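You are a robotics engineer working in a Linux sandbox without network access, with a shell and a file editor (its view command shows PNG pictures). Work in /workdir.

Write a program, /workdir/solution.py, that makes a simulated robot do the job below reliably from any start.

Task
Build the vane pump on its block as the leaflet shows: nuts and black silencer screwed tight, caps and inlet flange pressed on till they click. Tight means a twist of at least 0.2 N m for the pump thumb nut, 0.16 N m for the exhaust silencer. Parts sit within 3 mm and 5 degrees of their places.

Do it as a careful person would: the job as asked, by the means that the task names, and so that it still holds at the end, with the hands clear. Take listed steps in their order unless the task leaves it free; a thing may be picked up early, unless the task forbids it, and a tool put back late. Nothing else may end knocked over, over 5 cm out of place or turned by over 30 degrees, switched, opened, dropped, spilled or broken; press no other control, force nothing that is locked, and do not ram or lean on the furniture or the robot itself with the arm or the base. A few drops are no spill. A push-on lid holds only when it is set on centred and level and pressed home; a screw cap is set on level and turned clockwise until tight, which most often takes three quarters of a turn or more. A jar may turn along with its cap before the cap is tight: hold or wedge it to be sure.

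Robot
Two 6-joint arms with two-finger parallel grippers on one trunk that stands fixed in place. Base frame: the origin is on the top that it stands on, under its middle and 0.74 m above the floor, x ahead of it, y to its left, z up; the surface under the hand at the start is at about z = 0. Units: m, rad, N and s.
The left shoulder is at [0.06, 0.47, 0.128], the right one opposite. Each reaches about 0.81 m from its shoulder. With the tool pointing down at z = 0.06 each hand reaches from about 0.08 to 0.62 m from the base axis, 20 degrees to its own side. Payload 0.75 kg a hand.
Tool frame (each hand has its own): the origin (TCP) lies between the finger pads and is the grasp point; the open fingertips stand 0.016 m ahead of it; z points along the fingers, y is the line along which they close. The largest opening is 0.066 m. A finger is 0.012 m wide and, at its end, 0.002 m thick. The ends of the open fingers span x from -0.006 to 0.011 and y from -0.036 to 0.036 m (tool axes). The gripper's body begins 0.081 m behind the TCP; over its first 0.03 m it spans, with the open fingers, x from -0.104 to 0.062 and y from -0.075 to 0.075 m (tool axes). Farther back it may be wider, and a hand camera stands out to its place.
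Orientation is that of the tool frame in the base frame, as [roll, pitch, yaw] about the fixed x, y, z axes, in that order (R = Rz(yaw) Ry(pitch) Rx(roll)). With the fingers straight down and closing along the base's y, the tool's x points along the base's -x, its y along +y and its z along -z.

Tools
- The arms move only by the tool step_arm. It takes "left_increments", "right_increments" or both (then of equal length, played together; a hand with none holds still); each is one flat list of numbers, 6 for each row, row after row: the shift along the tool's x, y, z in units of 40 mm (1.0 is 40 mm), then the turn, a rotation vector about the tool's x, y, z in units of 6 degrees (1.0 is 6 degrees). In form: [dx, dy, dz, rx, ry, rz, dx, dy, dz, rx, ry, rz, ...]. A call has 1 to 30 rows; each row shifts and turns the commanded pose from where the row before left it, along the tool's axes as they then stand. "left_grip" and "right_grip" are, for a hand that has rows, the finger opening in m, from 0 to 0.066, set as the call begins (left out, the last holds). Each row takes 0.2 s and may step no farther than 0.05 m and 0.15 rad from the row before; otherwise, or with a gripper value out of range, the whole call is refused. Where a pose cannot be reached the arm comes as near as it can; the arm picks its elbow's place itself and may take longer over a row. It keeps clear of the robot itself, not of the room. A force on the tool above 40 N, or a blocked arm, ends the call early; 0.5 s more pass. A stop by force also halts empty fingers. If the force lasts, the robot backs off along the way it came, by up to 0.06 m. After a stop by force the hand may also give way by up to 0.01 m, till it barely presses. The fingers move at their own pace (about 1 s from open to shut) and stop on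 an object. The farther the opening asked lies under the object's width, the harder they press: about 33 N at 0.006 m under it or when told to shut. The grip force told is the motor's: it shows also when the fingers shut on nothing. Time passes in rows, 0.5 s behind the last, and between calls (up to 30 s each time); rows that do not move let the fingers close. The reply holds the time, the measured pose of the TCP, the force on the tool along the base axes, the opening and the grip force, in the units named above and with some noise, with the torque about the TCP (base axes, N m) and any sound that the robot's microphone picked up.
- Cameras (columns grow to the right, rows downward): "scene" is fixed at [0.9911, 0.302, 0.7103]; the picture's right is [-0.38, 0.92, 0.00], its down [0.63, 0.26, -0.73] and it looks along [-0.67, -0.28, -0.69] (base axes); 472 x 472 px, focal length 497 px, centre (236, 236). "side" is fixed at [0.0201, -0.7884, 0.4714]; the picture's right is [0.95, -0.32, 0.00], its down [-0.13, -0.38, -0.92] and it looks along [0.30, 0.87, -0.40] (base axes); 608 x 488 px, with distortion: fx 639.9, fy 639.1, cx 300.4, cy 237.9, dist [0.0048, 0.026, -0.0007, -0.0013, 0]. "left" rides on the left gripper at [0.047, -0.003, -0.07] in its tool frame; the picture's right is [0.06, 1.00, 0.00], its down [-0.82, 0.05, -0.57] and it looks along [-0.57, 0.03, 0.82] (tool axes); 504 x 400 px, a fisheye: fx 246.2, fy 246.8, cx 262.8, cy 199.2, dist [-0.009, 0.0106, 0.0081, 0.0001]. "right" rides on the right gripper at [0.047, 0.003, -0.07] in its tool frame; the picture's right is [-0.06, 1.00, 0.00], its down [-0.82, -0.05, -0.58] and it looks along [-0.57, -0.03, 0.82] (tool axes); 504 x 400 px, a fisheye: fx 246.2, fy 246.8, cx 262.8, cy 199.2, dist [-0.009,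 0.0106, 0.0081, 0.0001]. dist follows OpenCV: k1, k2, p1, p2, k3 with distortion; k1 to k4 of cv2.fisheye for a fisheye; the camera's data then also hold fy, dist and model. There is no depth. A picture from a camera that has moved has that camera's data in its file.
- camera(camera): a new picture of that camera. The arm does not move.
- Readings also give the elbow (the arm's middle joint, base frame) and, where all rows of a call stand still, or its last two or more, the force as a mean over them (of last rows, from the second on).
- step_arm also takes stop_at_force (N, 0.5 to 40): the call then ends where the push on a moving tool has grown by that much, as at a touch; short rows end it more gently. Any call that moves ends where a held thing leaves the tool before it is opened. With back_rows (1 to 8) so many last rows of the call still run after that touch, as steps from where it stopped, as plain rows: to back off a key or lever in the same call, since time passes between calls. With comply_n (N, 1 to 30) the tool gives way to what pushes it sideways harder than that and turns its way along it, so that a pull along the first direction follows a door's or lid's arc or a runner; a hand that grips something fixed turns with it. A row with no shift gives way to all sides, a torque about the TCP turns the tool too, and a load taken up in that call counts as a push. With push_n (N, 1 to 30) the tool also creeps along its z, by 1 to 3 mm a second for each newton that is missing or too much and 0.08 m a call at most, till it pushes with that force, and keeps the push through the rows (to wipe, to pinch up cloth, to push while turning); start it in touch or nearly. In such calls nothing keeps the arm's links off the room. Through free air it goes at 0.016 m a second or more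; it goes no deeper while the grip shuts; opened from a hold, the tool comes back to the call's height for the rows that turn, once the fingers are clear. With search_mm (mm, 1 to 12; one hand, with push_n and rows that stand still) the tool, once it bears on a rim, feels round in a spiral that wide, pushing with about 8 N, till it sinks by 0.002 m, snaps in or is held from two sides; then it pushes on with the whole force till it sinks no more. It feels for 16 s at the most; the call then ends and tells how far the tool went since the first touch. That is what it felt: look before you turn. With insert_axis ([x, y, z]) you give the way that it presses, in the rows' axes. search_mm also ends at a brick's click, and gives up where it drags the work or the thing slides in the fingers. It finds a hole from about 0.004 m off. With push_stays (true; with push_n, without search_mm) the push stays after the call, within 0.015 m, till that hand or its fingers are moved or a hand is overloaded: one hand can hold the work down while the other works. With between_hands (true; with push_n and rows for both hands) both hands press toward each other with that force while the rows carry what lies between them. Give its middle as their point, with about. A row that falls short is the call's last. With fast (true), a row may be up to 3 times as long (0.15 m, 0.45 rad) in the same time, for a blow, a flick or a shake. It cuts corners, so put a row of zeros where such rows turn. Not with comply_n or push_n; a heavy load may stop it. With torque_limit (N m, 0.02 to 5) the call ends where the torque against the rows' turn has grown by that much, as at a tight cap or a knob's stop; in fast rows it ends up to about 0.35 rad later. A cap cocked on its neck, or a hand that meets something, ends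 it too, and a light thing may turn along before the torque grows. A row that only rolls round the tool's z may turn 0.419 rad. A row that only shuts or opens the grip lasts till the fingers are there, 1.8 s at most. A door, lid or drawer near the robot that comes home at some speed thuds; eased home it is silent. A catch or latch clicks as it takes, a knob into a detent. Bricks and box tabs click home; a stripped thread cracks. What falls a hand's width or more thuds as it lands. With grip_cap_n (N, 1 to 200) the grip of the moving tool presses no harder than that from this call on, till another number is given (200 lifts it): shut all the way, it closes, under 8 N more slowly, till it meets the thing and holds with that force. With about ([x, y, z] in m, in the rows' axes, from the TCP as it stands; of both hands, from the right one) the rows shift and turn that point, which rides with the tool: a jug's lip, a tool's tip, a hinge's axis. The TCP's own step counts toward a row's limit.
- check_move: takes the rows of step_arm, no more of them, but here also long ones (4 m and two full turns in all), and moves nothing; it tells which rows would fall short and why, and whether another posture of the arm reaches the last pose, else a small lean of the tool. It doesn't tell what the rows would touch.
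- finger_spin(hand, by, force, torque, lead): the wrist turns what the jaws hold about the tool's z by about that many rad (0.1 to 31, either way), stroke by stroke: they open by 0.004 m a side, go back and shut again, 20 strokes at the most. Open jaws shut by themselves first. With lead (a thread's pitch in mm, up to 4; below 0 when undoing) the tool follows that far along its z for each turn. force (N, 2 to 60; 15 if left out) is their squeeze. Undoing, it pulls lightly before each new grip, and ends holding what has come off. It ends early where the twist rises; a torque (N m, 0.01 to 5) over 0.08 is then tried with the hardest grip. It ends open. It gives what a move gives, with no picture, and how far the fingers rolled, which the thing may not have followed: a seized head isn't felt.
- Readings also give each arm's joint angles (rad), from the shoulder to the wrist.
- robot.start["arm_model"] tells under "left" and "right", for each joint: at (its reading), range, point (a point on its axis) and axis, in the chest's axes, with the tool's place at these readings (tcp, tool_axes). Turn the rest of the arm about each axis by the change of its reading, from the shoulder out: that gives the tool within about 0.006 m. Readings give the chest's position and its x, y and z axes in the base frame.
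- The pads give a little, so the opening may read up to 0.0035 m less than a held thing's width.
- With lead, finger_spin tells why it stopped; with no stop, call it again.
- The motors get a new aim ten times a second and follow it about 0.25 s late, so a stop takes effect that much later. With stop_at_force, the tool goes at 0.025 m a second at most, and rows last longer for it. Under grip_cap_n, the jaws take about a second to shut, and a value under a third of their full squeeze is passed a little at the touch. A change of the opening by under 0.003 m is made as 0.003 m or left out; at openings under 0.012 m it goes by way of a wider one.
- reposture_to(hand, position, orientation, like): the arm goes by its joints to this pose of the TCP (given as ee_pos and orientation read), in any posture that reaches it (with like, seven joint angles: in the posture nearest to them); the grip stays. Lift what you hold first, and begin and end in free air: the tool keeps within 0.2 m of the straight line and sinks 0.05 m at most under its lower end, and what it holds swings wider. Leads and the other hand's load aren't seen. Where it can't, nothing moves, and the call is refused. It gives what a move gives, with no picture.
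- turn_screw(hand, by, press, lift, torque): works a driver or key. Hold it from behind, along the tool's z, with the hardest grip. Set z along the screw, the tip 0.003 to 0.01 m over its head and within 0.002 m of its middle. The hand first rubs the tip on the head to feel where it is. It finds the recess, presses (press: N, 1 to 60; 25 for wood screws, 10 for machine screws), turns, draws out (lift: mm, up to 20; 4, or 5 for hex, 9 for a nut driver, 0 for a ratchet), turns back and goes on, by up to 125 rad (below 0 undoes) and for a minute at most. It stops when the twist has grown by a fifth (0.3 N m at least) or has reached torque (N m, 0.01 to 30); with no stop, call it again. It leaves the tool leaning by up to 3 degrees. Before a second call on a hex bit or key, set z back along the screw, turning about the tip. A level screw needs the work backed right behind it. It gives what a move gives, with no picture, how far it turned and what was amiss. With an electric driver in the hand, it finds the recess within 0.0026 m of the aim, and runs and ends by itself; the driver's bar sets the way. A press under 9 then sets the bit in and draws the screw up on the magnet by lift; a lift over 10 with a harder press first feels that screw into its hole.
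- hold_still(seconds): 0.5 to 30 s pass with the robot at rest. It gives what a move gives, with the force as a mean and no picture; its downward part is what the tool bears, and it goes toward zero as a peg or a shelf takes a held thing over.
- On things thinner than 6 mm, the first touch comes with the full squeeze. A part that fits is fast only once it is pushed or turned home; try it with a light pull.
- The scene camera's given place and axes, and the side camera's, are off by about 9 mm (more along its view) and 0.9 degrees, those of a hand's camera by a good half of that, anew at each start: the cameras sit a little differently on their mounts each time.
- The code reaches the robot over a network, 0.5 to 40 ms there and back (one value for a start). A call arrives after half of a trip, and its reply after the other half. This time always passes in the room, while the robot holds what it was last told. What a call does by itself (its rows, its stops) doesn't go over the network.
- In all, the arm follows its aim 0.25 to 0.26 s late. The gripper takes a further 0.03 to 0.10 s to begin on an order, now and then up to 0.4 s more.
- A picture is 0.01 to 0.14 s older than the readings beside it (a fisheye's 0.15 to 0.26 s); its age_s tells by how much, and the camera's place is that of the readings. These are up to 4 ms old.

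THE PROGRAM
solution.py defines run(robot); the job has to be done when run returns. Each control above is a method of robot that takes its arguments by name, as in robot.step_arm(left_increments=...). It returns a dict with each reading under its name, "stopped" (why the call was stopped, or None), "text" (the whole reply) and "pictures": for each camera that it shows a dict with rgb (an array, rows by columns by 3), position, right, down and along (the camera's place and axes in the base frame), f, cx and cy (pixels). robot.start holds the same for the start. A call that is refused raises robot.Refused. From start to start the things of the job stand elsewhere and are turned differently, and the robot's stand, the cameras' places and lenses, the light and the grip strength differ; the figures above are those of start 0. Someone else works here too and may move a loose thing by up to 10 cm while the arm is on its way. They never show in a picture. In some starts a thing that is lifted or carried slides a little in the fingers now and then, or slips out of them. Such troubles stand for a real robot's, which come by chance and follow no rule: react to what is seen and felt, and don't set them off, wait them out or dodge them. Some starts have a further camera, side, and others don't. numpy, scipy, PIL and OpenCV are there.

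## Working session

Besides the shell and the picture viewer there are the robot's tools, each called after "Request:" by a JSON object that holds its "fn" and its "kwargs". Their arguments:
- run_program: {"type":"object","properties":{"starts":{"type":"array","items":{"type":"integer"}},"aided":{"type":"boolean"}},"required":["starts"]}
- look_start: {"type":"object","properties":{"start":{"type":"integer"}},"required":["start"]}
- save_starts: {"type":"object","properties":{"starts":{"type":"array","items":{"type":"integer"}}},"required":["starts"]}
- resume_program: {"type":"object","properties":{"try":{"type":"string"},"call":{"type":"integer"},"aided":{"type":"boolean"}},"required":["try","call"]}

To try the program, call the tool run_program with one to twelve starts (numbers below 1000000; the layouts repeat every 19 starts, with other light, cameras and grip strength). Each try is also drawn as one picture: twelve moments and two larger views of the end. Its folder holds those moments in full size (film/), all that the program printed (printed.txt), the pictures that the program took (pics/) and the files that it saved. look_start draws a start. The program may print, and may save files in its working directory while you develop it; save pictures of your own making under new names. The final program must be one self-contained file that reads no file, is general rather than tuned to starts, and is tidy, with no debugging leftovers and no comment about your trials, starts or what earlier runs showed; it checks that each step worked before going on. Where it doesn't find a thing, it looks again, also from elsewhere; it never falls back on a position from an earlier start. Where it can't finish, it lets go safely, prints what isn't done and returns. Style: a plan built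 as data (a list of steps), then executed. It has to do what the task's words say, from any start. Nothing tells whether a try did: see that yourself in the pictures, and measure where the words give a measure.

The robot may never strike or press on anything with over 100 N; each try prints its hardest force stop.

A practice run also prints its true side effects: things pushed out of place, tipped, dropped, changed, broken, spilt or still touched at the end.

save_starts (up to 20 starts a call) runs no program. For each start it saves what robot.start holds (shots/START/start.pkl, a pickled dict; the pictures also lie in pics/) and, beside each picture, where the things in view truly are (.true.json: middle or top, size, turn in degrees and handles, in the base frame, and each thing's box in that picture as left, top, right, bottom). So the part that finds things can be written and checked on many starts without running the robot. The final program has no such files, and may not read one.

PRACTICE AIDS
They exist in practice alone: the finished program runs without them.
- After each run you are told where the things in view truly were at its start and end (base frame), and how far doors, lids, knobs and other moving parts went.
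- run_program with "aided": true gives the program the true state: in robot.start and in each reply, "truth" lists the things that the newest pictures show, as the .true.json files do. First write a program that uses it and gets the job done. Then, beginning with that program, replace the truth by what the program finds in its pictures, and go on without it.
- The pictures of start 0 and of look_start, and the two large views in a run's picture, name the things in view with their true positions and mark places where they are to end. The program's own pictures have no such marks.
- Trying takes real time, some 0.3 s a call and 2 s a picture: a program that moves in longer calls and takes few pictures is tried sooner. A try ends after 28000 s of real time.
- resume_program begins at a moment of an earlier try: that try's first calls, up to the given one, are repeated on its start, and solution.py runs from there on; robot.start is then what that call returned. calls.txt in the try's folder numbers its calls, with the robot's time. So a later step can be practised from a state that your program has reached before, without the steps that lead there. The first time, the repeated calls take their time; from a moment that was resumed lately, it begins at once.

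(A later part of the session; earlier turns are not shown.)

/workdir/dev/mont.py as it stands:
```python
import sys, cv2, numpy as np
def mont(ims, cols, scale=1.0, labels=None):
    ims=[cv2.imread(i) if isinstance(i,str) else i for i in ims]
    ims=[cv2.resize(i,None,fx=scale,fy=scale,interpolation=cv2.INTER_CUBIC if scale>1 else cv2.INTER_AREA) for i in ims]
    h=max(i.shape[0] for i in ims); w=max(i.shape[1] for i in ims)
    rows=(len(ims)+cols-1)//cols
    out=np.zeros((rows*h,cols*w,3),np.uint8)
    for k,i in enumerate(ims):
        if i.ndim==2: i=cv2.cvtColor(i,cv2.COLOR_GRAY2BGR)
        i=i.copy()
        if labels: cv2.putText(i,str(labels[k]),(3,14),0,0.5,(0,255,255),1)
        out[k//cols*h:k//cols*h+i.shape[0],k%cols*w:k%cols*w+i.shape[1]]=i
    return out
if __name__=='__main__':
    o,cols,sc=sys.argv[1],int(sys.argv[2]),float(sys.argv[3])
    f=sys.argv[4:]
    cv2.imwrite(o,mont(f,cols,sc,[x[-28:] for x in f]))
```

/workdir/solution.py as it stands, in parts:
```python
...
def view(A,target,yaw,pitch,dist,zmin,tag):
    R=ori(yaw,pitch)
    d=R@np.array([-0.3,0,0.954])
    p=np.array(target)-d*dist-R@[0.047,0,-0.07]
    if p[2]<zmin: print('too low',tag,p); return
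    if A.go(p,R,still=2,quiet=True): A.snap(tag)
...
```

View /workdir/v/a.png

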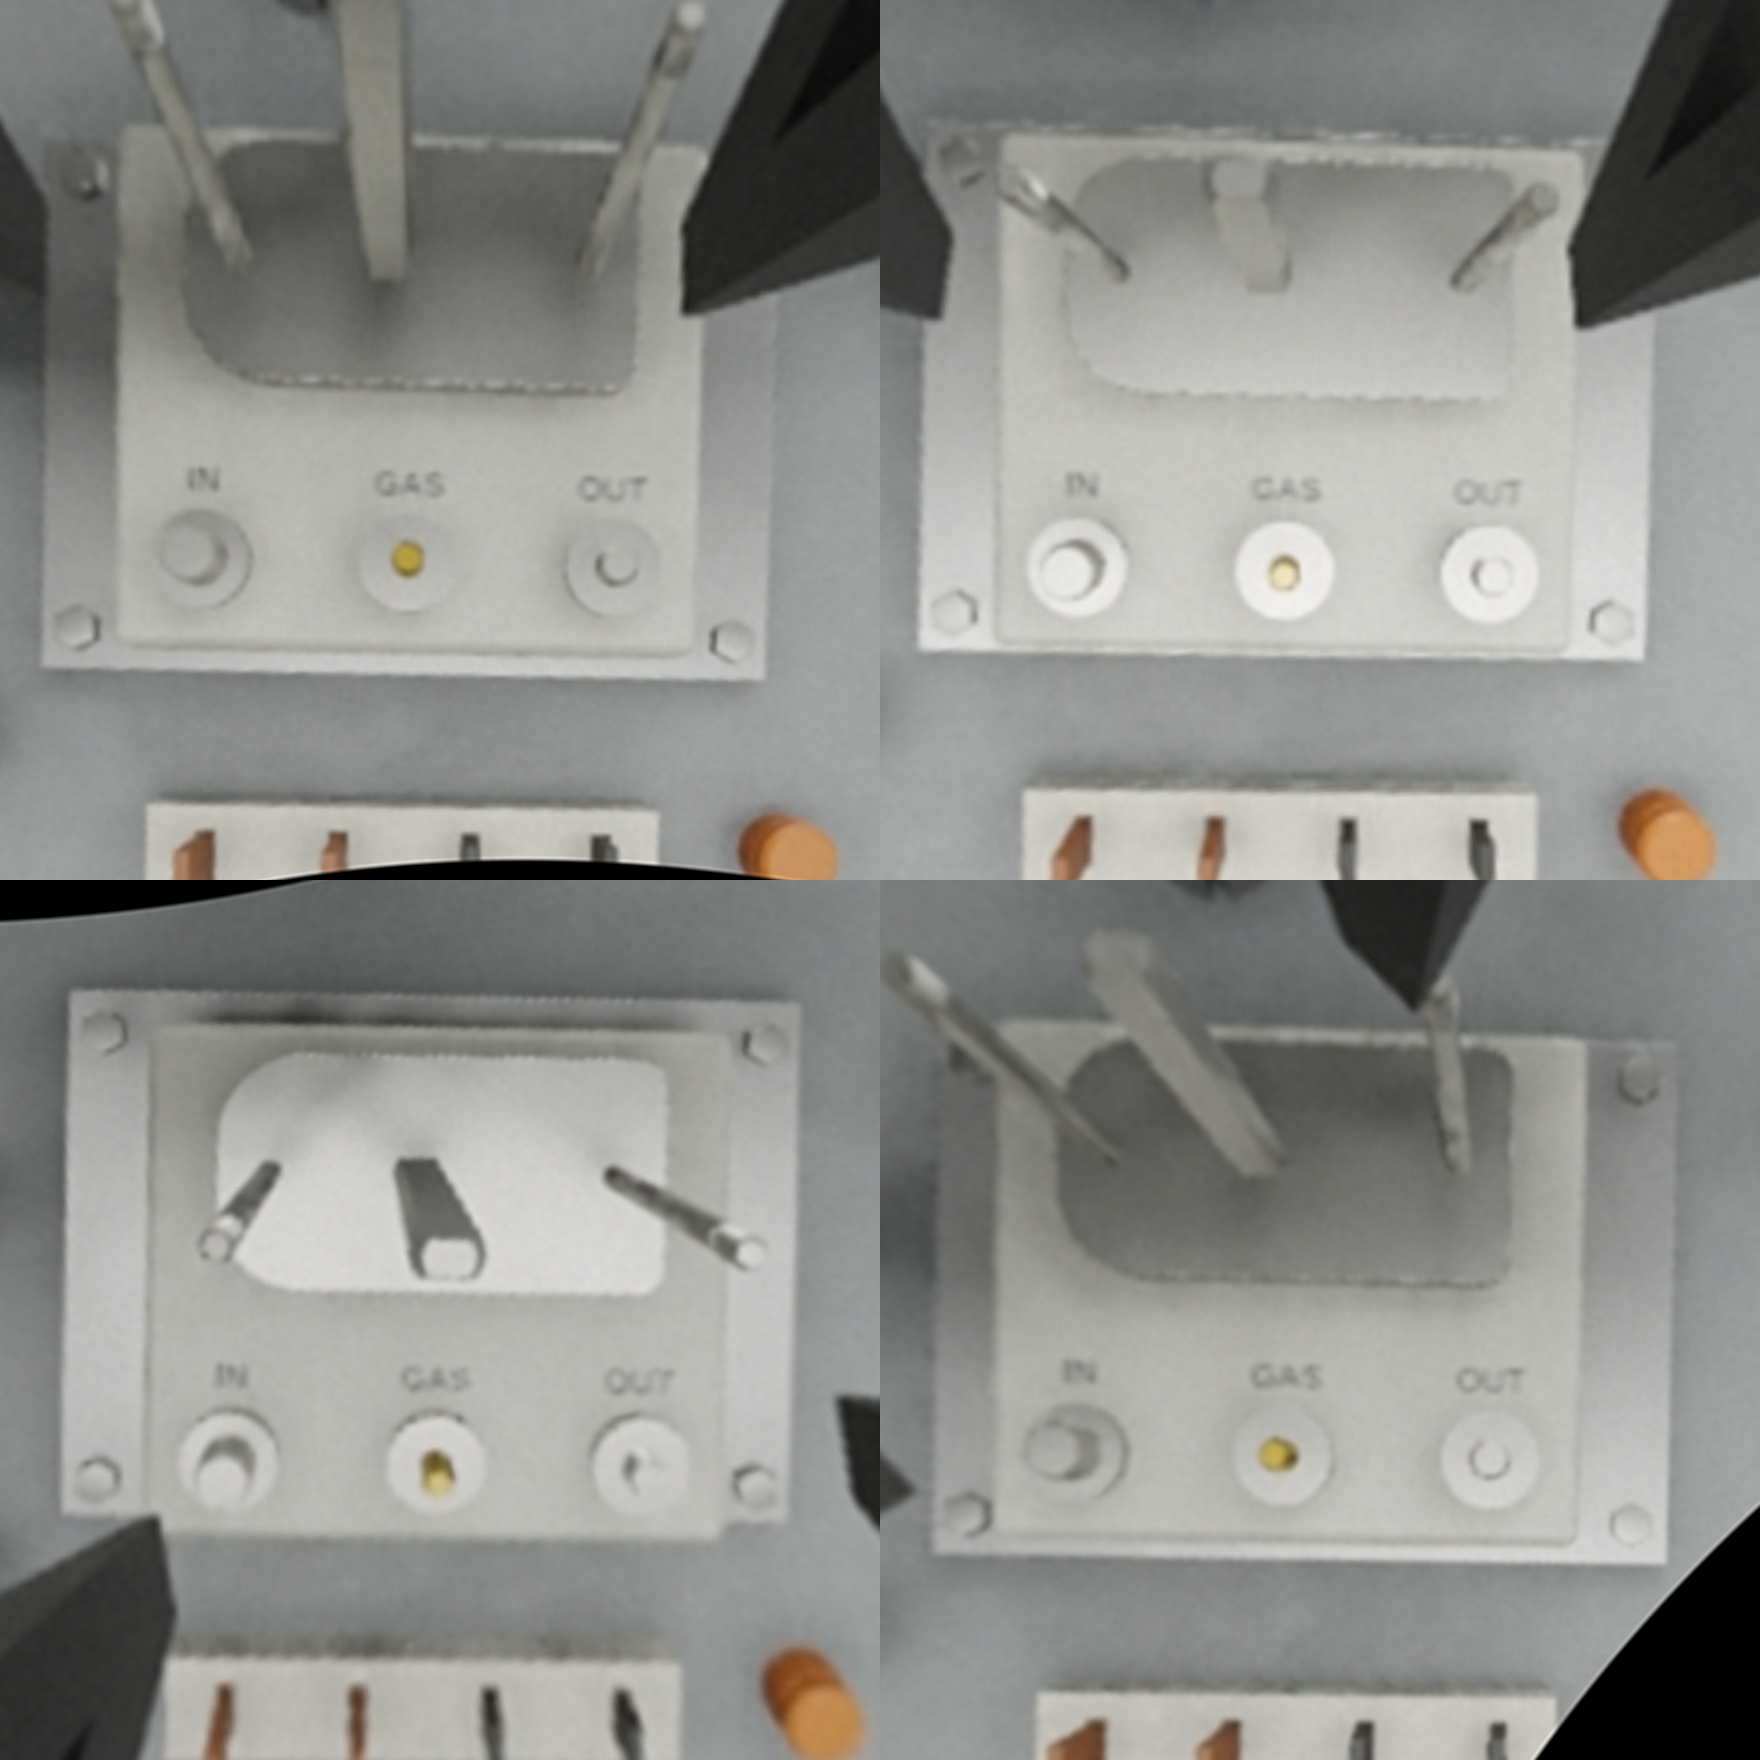

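```bash
mkdir -p /workdir/src; cd /workdir; cat > src/a_geom.py <<'E'
import numpy as np
import cv2
from scipy.spatial.transform import Rotation

MM = 0.001
DEG = np.pi / 180


# ---------------------------------------------------------------- poses (4 x 4 matrices)

def pose(position=(0, 0, 0), turn=(0, 0, 0)):
    """The pose with this position and rotation vector."""
    T = np.eye(4)
    T[:3, :3] = cv2.Rodrigues(np.array(turn, float))[0]
    T[:3, 3] = position
    return T


def shift(x=0.0, y=0.0, z=0.0):
    return pose((x, y, z))


def turn_x(angle):
    return pose(turn=(angle, 0, 0))


def turn_y(angle):
    return pose(turn=(0, angle, 0))


def turn_z(angle):
    return pose(turn=(0, 0, angle))


def inv(T):
    out = np.eye(4)
    out[:3, :3] = T[:3, :3].T
    out[:3, 3] = -T[:3, :3].T @ T[:3, 3]
    return out


def apply(T, points):
    return np.asarray(points, float) @ T[:3, :3].T + T[:3, 3]


def twist(T):
    """Position and rotation vector of a pose, as six numbers."""
    return np.r_[T[:3, 3], Rotation.from_matrix(T[:3, :3]).as_rotvec()]


def yaw_of(T):
    return np.arctan2(T[1, 0] - T[0, 1], T[0, 0] + T[1, 1])


def tilt_of(T):
    return np.arccos(np.clip(T[2, 2], -1, 1))


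def wrap(angle, period=2 * np.pi):
    return (angle + period / 2) % period - period / 2


def norm(v):
    return np.linalg.norm(v, axis=-1)


def unit(v):
    return v / (norm(v)[..., None] + 1e-12)


def turn_between(a, b):
    """The smallest rotation vector that takes direction a to direction b."""
    axis = np.cross(a, b)
    return unit(axis) * np.arctan2(norm(axis), np.dot(a, b))


E
cat > src/b_vision.py <<'E'
# ---------------------------------------------------------------- shapes

def rounded(hx, hy, radii=0.0, at=(0, 0), step=1.5):
    """Points and outward normals round a rectangle with rounded corners (all in mm)."""
    radii = np.broadcast_to(radii, 4)
    signs = np.array([(1, 1), (-1, 1), (-1, -1), (1, -1)])
    centres = signs * ([hx, hy] - radii[:, None])
    rows = []
    for k in range(4):
        count = int(round(radii[k] * np.pi / 2 / min(step, 0.4 * radii[k] + 1e-9)))
        for a in (k + (np.arange(count) + 0.5) / max(count, 1)) * np.pi / 2:
            n = np.array([np.cos(a), np.sin(a)])
            rows.append(np.r_[centres[k] + radii[k] * n, n])
        n = np.array([np.cos((k + 1) * np.pi / 2), np.sin((k + 1) * np.pi / 2)])
        a, b = centres[k] + radii[k] * n, centres[(k + 1) % 4] + radii[(k + 1) % 4] * n
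        count = int(round(norm(b - a) / step))
        rows += [np.r_[a + (b - a) * (i + 0.5) / count, n] for i in range(count)]
    return (np.array(rows) + [*at, 0, 0]) * [MM, MM, 1, 1]


def circle(radius, at=(0, 0), step=1.5):
    return rounded(radius, radius, radius, at, step)


def flatted(radius, half_x, at=(0, 0)):
    """A circle with two flats at x = +-half_x (mm)."""
    rows = circle(radius, step=0.8)
    flat = np.abs(rows[:, 0]) > half_x * MM
    side = np.sign(rows[flat, 0])
    rows[flat, 0], rows[flat, 2], rows[flat, 3] = side * half_x * MM, side, 0
    return rows + [at[0] * MM, at[1] * MM, 0, 0]


class Prism:
    """A convex outline drawn up from z0 to z1 (mm). `edges` names those that show in a
    picture: t(op rim), b(ottom rim), s(ides' silhouette); h makes it a hole's mouth."""
    DIRECTIONS = np.array([(np.cos(a), np.sin(a)) for a in np.arange(24) * np.pi / 12])

    def __init__(self, outline, z0, z1, edges="tbs", weight=1.0):
        self.outline, self.z0, self.z1 = outline, z0 * MM, z1 * MM
        self.edges, self.weight = edges, weight
        self.support = (outline[:, :2] @ self.DIRECTIONS.T).max(0)
        self.solid = "h" not in edges and z1 > z0
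        self.levels = np.linspace(self.z0, self.z1, max(int((z1 - z0) / 1.5), 1) + 2)[1:-1]

    def lines(self, eye):
        """Runs of edge points, each with its tangents, that face an eye at this place."""
        xy, n = self.outline[:, :2], self.outline[:, 2:]
        facing = ((eye[:2] - xy) * n).sum(1)
        tangents = np.c_[-n[:, 1], n[:, 0], np.zeros(len(n))]
        runs = []
        for name, z, open_to_eye in (("t", self.z1, eye[2] > self.z1), ("b", self.z0, eye[2] < self.z0)):
            if name in self.edges:
                seen = np.full(len(xy), open_to_eye) | ((facing > 0) & self.solid)
                runs.append((np.c_[xy, np.full(len(xy), z)], tangents, seen))
        if "s" in self.edges:
            for i in (np.argmax(np.roll(facing, 1) * (facing <= 0) > 0), np.argmax(np.roll(facing, 1) * (facing > 0) < 0)):
                corner = self.corner(i, facing)
                count = len(self.levels)
                runs.append((np.c_[np.tile(corner, (count, 1)), self.levels], np.tile([0., 0, 1], (count, 1)),
                             np.full(count, facing.max() > 0)))
        return runs

    def corner(self, i, facing):
        """Where the outline turns away from the eye, between its points i - 1 and i."""
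        a, b = self.outline[i - 1], self.outline[i]
        if a[2:] @ b[2:] < 0.7:
            return np.linalg.solve([a[2:], b[2:]], [a[:2] @ a[2:], b[:2] @ b[2:]])
        share = np.clip(facing[i - 1] / (facing[i - 1] - facing[i] + 1e-12), 0, 1)
        return a[:2] + (b[:2] - a[:2]) * share

    def planes(self):
        normals = np.r_[np.c_[self.DIRECTIONS, np.zeros(24)], [[0, 0, 1], [0, 0, -1]]]
        return normals, np.r_[self.support, self.z1, -self.z0]


def hidden(planes, eye, points, margin):
    """Which points a convex body (normals, offsets), grown by the margin, hides from the eye."""
    normals, offsets = planes
    room = offsets + margin - normals @ eye
    pace = (points - eye) @ normals.T
    at = room / np.where(np.abs(pace) < 1e-12, 1e-12, pace)
    enter = np.where(pace < 0, at, 0).max(1)
    leave = np.where(pace >= 0, at, 1).min(1)
    return enter < np.minimum(leave, 1)


def moved(planes, T):
    normals = planes[0] @ T[:3, :3].T
    return normals, planes[1] + normals @ T[:3, 3]


def bodies(shape, T):
    """The convex bodies of a shape (a list of prisms) that stands at T."""
    return [moved(prism.planes(), T) for prism in shape if prism.solid]


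def visible_edges(shape, eye, run_length=4):
    """Edge points of a shape with tangents, the number of the short piece each belongs to,
    weights, and whether the shape itself leaves them in view."""
    columns, pieces = [], 0
    for index, prism in enumerate(shape):
        for points, tangents, seen in prism.lines(eye):
            piece = np.arange(len(points)) * max(len(points) // run_length, 1) // len(points)
            columns.append((points, tangents, pieces + piece, np.full(len(points), prism.weight), seen,
                            np.full(len(points), index)))
            pieces += piece[-1] + 1
    points, tangents, piece, weight, seen, owner = (np.concatenate(c) for c in zip(*columns))
    for index, prism in enumerate(shape):
        if prism.solid:
            others = np.flatnonzero(seen & (owner != index))
            seen[others] = ~hidden(prism.planes(), eye, points[others], -0.25 * MM)
    return points, tangents, piece, weight, seen


# ---------------------------------------------------------------- pictures

class View:
    """A fisheye picture, the camera's pose, and the convex bodies that stand in its way."""

    def __init__(self, picture, T):
        self.rgb, self.T = picture["rgb"], T
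        self.focal = np.array([picture["f"], picture["fy"]], float)
        self.centre = np.array([picture["cx"], picture["cy"]], float)
        self.dist = np.array(picture["dist"], float)
        self.image = cv2.GaussianBlur(np.log(self.rgb.astype(np.float32) + 30), (0, 0), 0.6)
        self.screens = []

    def bend(self, angle):
        a2, k = angle * angle, self.dist
        return 1 + a2 * (k[0] + a2 * (k[1] + a2 * (k[2] + a2 * k[3])))

    def project(self, points):
        local = (points - self.T[:3, 3]) @ self.T[:3, :3]
        radius = np.hypot(local[..., 0], local[..., 1]) + 1e-12
        angle = np.arctan2(radius, local[..., 2])
        return local[..., :2] * (angle * self.bend(angle) / radius)[..., None] * self.focal + self.centre

    def rays(self, pixels):
        flat = (np.asarray(pixels, float) - self.centre) / self.focal
        radius = norm(flat) + 1e-12
        angle = radius
        for _ in range(6):
            angle = radius / self.bend(angle)
        local = np.concatenate([flat * (np.sin(angle) / radius)[..., None], np.cos(angle)[..., None]], -1)
        return local @ self.T[:3, :3].T

    def on_level(self, pixels, z):
        """Where the rays through these pixels meet the level z."""
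        rays = self.rays(pixels)
        return self.T[:3, 3] + rays * ((z - self.T[2, 3]) / np.minimum(rays[..., 2], -1e-6))[..., None]

    def inside(self, pixels, border=5):
        rows, columns = self.rgb.shape[:2]
        return ((pixels > border).all(-1) & (pixels < [columns - border, rows - border]).all(-1)
                & (norm(pixels - self.centre) < 1.03 * self.focal[0]))

    def sees(self, points, margin=1.5 * MM):
        seen = self.inside(self.project(points))
        for screen in self.screens:
            seen[seen] = ~hidden(screen, self.T[:3, 3], points[seen], margin)
        return seen

    def sample(self, pixels, image=None):
        pixels = pixels.astype(np.float32)
        return cv2.remap(self.image if image is None else image, pixels[..., 0], pixels[..., 1],
                         cv2.INTER_CUBIC, borderMode=cv2.BORDER_REPLICATE)


class Edges:
    """How strong an edge the picture has across each visible piece of a shape's edges,
    at offsets of up to `reach` pixels from where the pose T puts them."""
    STEP = 0.5
    FAINT = 0.02

    def __init__(self, view, shape, T, reach):
        points, tangents, piece, weight, seen = visible_edges(shape, apply(inv(T), view.T[:3, 3]))
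        self.share = 0.0
        self.offsets = np.arange(-reach, reach + 0.01, self.STEP)
        facing = seen.sum()
        seen[seen] = view.sees(apply(T, points[seen]))
        seen &= np.bincount(piece, seen)[piece] >= np.minimum(np.bincount(piece)[piece], 3)
        self.index = np.flatnonzero(seen)
        self.count = 0
        if not seen.any():
            return
        self.share = seen.sum() / facing
        points, tangents = points[seen], tangents[seen]
        _, first, size = np.unique(piece[seen], return_index=True, return_counts=True)
        self.count, self.first, self.size = len(first), first, size
        self.pixels = view.project(apply(T, points))
        along = view.project(apply(T, points + 0.5 * MM * tangents)) - self.pixels
        self.normals = unit(np.c_[along[:, 1], -along[:, 0]])
        length = np.add.reduceat(norm(along) * 3, first)
        self.weight = weight[seen][first] * np.minimum(length / 6, 1)
        steps = np.r_[self.offsets[0] - self.STEP, self.offsets, self.offsets[-1] + self.STEP]
        profile = self.mean(view.sample(self.pixels[:, None] + self.normals[:, None] * steps[:, None]))
        self.slope = (profile[:, 2:] - profile[:, :-2]) / (2 * self.STEP)
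        grey = self.slope.mean(-1)
        self.strength = np.sqrt(grey ** 2 + 2 * ((self.slope - grey[..., None]) ** 2).mean(-1))
        nudges = np.eye(6) * 1e-5
        rates = [((view.project(apply(T, points + d[:3] + np.cross(d[3:], points))) - self.pixels)
                  * self.normals).sum(1) / 1e-5 for d in nudges]
        self.rates = self.mean(np.array(rates).T)

    def mean(self, values):
        return np.add.reduceat(values, self.first) / self.size.reshape(-1, *[1] * (values.ndim - 1))

    def peaks(self, keep=3):
        """Offsets and credit (0 to 1) of the strongest edges across each piece."""
        s = self.strength
        left, mid, right = s[:, :-2], s[:, 1:-1], s[:, 2:]
        height = np.where((mid >= left) & (mid > right), mid, 0)
        place = self.offsets[1:-1] + self.STEP * 0.5 * (right - left) / np.maximum(2 * mid - left - right, 1e-9)
        best = np.argsort(-height, 1)[:, :keep]
        height, place = np.take_along_axis(height, best, 1), np.take_along_axis(place, best, 1)
        credit = height ** 2 / (height ** 2 + self.FAINT ** 2) * np.sqrt(height / (height[:, :1] + 1e-9))
        return np.where(height > 0, place, 0), credit


class Fit:
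    """A fitted pose, the share of the visible edges that the picture bears out (score),
    their weight in all (support), the share of edges in view, and the pose's covariance."""

    def __init__(self, T, score=0.0, support=0.0, share=0.0, covariance=None):
        self.T, self.score, self.support, self.share, self.covariance = T, score, support, share, covariance


def fit_shape(views, shape, guess, spread, reaches=(6, 3, 2), start=None):
    """Move a shape from the guessed pose onto the edges in the views. `spread` tells how far
    off the guess may be: six standard deviations along and about the shape's axes, or a covariance."""
    spread = np.asarray(spread, float)
    prior = np.diag(spread ** -2.0) if spread.ndim == 1 else np.linalg.inv(spread)
    T = guess if start is None else start
    for reach in reaches:
        found = [e for e in (Edges(view, shape, T, reach + 1) for view in views) if e.count]
        if not found:
            return Fit(T)
        rates = np.concatenate([e.rates for e in found])
        weight = np.concatenate([e.weight for e in found])
        place, credit = (np.concatenate(c) for c in zip(*(e.peaks() for e in found)))
        away, move = twist(inv(guess) @ T), np.zeros(6)
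        for width in np.geomspace(0.6 * reach, max(0.2 * reach, 0.5), 8):
            match = credit * np.exp(-0.5 * ((place - (rates @ move)[:, None]) / width) ** 2)
            belief = weight[:, None] * match * credit / (match.sum(1, keepdims=True) + 0.1) / (0.4 + width) ** 2
            information = (rates.T * belief.sum(1)) @ rates + prior
            move = np.linalg.solve(information, rates.T @ (belief * place).sum(1) - prior @ away)
        T = T @ pose(move[:3], move[3:])
    agree = (credit * np.exp(-0.5 * ((place - (rates @ move)[:, None]) / 0.6) ** 2)).max(1)
    return Fit(T, (weight * agree).sum() / weight.sum(), (weight * agree).sum(),
               max(e.share for e in found), np.linalg.inv(information))


E
cat > dev/tools.py <<'E'
import pickle,sys,glob
sys.path.insert(0,'/workdir/dev')
from mont import mont
np.set_printoptions(precision=3,suppress=True,linewidth=170)
def given(pic):
    T=np.eye(4); T[:3,:3]=Rotation.from_matrix(np.array([pic['right'],pic['down'],pic['along']]).T).as_matrix(); T[:3,3]=pic['position']; return T
def readT(r,s):
    T=np.eye(4); T[:3,:3]=Rotation.from_euler('xyz',r[s+'_orientation']).as_matrix(); T[:3,3]=r[s+'_ee_pos']; return T
def overlay(view,items,scale=3,crop=None,pad=15):
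    im=cv2.resize(view.rgb[:,:,::-1],None,fx=scale,fy=scale,interpolation=cv2.INTER_CUBIC); allp=[]
    for k,(shape,T) in enumerate(items):
        pts,tg,piece,w,seen=visible_edges(shape,apply(inv(T),view.T[:3,3]))
        P=apply(T,pts[seen]); P=P[view.sees(P)]
        uv=view.project(P); allp.append(uv)
        for u in (uv+0.5)*scale-0.5: cv2.circle(im,(int(u[0]*16),int(u[1]*16)),10,[(0,0,255),(0,255,0),(255,0,255),(255,255,0)][k%4],-1,cv2.LINE_AA,4)
    if crop=='auto':
        a=np.concatenate(allp)
        if len(a)==0: return im
        lo=np.maximum(a.min(0)-pad,0).astype(int); hi=(a.max(0)+pad).astype(int); crop=(*lo,*hi)
    if crop: im=im[crop[1]*scale:crop[3]*scale,crop[0]*scale:crop[2]*scale]
    return im
def pics(run): return [l for l in pickle.load(open(f'/workdir/runs/{run}/log.pkl','rb')) if l[0]=='pic']
E
cat > dev/blk.py <<'E'
for f in ('src/a_geom.py','src/b_vision.py','dev/tools.py'): exec(open('/workdir/'+f).read())
D0=dict(bhx=73,bhy=95,bz=4,hx=62,hy=70,hz=22,br=4,px=30,phx=28,phy=54,pz=24,py=0,sy=42,sr=2.5,sz=108,shy=8,shr=6,shf=4,shz=105,qx=-43,qy=50,qr=12,qz=25,inr=6,inz=37,gr=3.5,gz=35,outr=4,outz=33,rx=-125,rhx=12,rhy=69,rz=8,bx=63,by=85)
def block(d):
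    g=type('D',(),d)
    S=[Prism(rounded(g.bhx,g.bhy,0,step=2.5),0,g.bz,'t'),Prism(rounded(g.hx,g.hy,4,step=2.5),g.bz,g.hz,'tb'),
       Prism(rounded(g.phx,g.phy,[20,20,6,6],(g.px,g.py),step=2),g.hz,g.pz,'t')]
    for s in (1,-1): S.append(Prism(circle(g.sr,(g.px,g.py+s*g.sy)),g.pz,g.sz,'ts'))
    S.append(Prism(flatted(g.shr,g.shf,(g.px,g.shy)),g.pz,g.shz,'tbs'))
    for y,r,z in ((g.qy,g.inr,g.inz),(0,g.gr,g.gz),(-g.qy,g.outr,g.outz)):
        S+=[Prism(circle(g.qr,(g.qx,y)),g.hz,g.qz,'t'),Prism(circle(r,(g.qx,y)),g.qz,z,'tbs')]
    S.append(Prism(rounded(g.rhx,g.rhy,0,(g.rx,0),step=2.5),0,g.rz,'t'))
    return S
E
python3 - <<'E'
exec(open('/workdir/dev/blk.py').read())
P=pics('005_start5')
ims=[]
for i in (0,3,7,4):
    v=View(P[i][3],given(P[i][3]))
    ims.append(overlay(v,[(block(D0),shift(0.265,0.006,0))],scale=3,crop=(100,0,420,250)))
cv2.imwrite('v/a.png',mont(ims,2))
E
```

```text
(no output)
```

View /workdir/v/a.png

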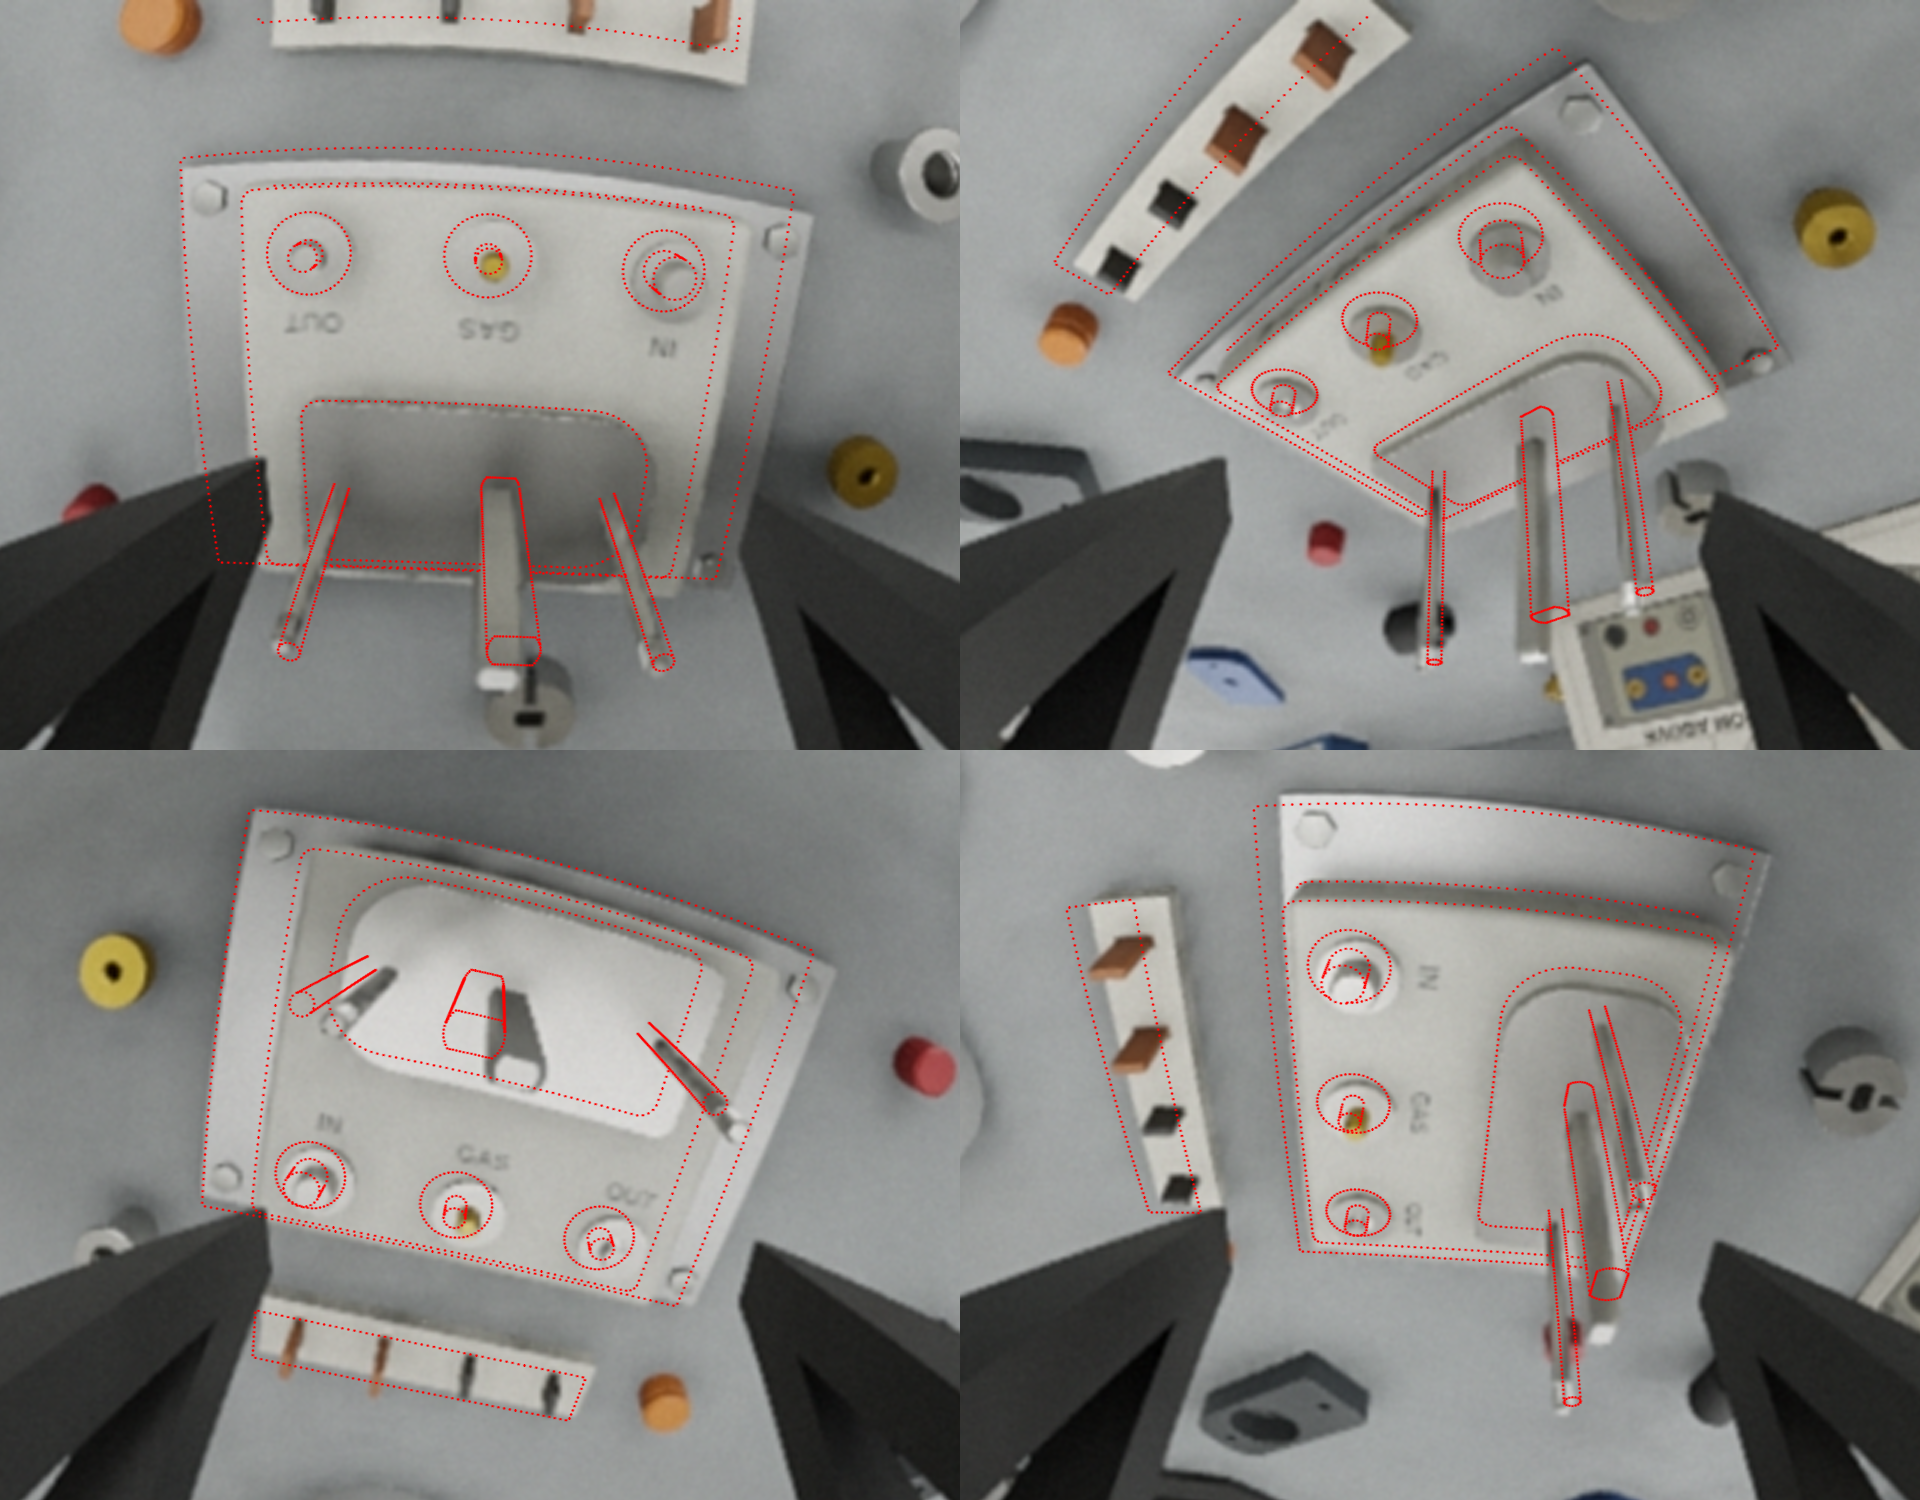

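```bash
cd /workdir; cat > dev/b1.py <<'E'
exec(open('/workdir/dev/blk.py').read())
from scipy.optimize import least_squares
P=pics('005_start5')
obs={0:dict(bmm=(180,168),bmp=(812,216),bpp=(733,586),gas=(494,266),IN=(678,281),out=(303,256),sm=(287,651),sp=(652,657),sh=(497,679),rpm=(272,46),rpp=(744,85)),
3:dict(bmp=(1588,64),bpp=(1791,367),bmm=(1178,376),gas=(1380,355),sm=(1429,665),sp=(1630,603),sh=(1532,657),rpp=(1412,37),rpm=(1131,299)),
7:dict(bpp=(252,808),bpm=(835,968),bmp=(204,1199),bmm=(693,1303),gas=(470,1225),IN=(310,1195),sp=(335,1023),sm=(735,1130),sh=(516,1072),rpp=(265,1296),rpm=(596,1368)),
4:dict(bmp=(1280,795),bpp=(1771,853),gas=(1355,1129),IN=(1348,989),sm=(1562,1410),sh=(1602,1334),rmp=(1090,901),rpp=(1168,897))}
def pts(d):
    g=type('D',(),d); o={}
    for a,sa in (('m',-1),('p',1)):
        for b,sb in (('m',-1),('p',1)):
            o['b'+a+b]=(sa*g.bhx,sb*g.bhy,g.bz); o['r'+a+b]=(g.rx+sa*g.rhx,sb*g.rhy,g.rz)
        o['s'+a]=(g.px,sa*g.sy,g.sz)
    o.update(gas=(g.qx,0,g.gz),IN=(g.qx,g.qy,g.inz),out=(g.qx,-g.qy,g.outz),sh=(g.px,g.shy,g.shz))
    return o
keys=['bhx','bhy','rx','rhx','rhy','rz','px','sy','sz','qx','gz','qy','inz','outz','shy','shz']
V={i:View(P[i][3],given(P[i][3])) for i in obs}
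def res(x):
    d=dict(D0); d.update(zip(keys,x)); o=pts(d); r=[]
    for k,i in enumerate(obs):
        w=x[len(keys)+6*k:][:6]; T=shift(0.26,0,0)@pose(w[:3],w[3:])
        for n,uv in obs[i].items():
            uv=(np.array([uv[0]%960,uv[1]%750])+0.5)/3-0.5+[100,0]
            r+=list((V[i].project(apply(T,np.array(o[n])*MM))-uv)*2)
        r+=list(w/[.008,.008,.008,.05,.05,.05])
    return np.r_[r,(x[:len(keys)]-[D0[k] for k in keys])/10]
s=least_squares(res,np.r_[[D0[k] for k in keys],np.zeros(24)])
print(dict(zip(keys,s.x.round(1).tolist())),np.std(s.fun)); print(s.x[len(keys):].reshape(-1,6)*[1000,1000,1000,57,57,57])
d=dict(D0); d.update(zip(keys,s.x)); ims=[]
for k,i in enumerate(obs):
    w=s.x[len(keys)+6*k:][:6]; T=shift(0.26,0,0)@pose(w[:3],w[3:])
    ims.append(overlay(V[i],[(block(d),T)],scale=3,crop=(100,0,420,250)))
cv2.imwrite('v/a.png',mont(ims,2))
E
python3 dev/b1.py
```

```text
{'bhx': 70.8, 'bhy': 98.8, 'rx': -121.1, 'rhx': 13.9, 'rhy': 68.9, 'rz': 8.9, 'px': 28.8, 'sy': 41.0, 'sz': 106.8, 'qx': -44.3, 'gz': 37.2, 'qy': 50.3, 'inz': 37.4, 'outz': 36.6, 'shy': 5.7, 'shz': 114.4} 1.1658394251890731
[[ 7.584  7.849  0.302  1.548 -0.917 -0.662]
 [10.078  5.198  1.857  1.708 -1.899 -0.983]
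 [ 5.927  1.156  1.324  0.785 -1.446 -0.771]
 [ 9.592  4.119  2.31  -0.278 -2.897 -0.522]]
```

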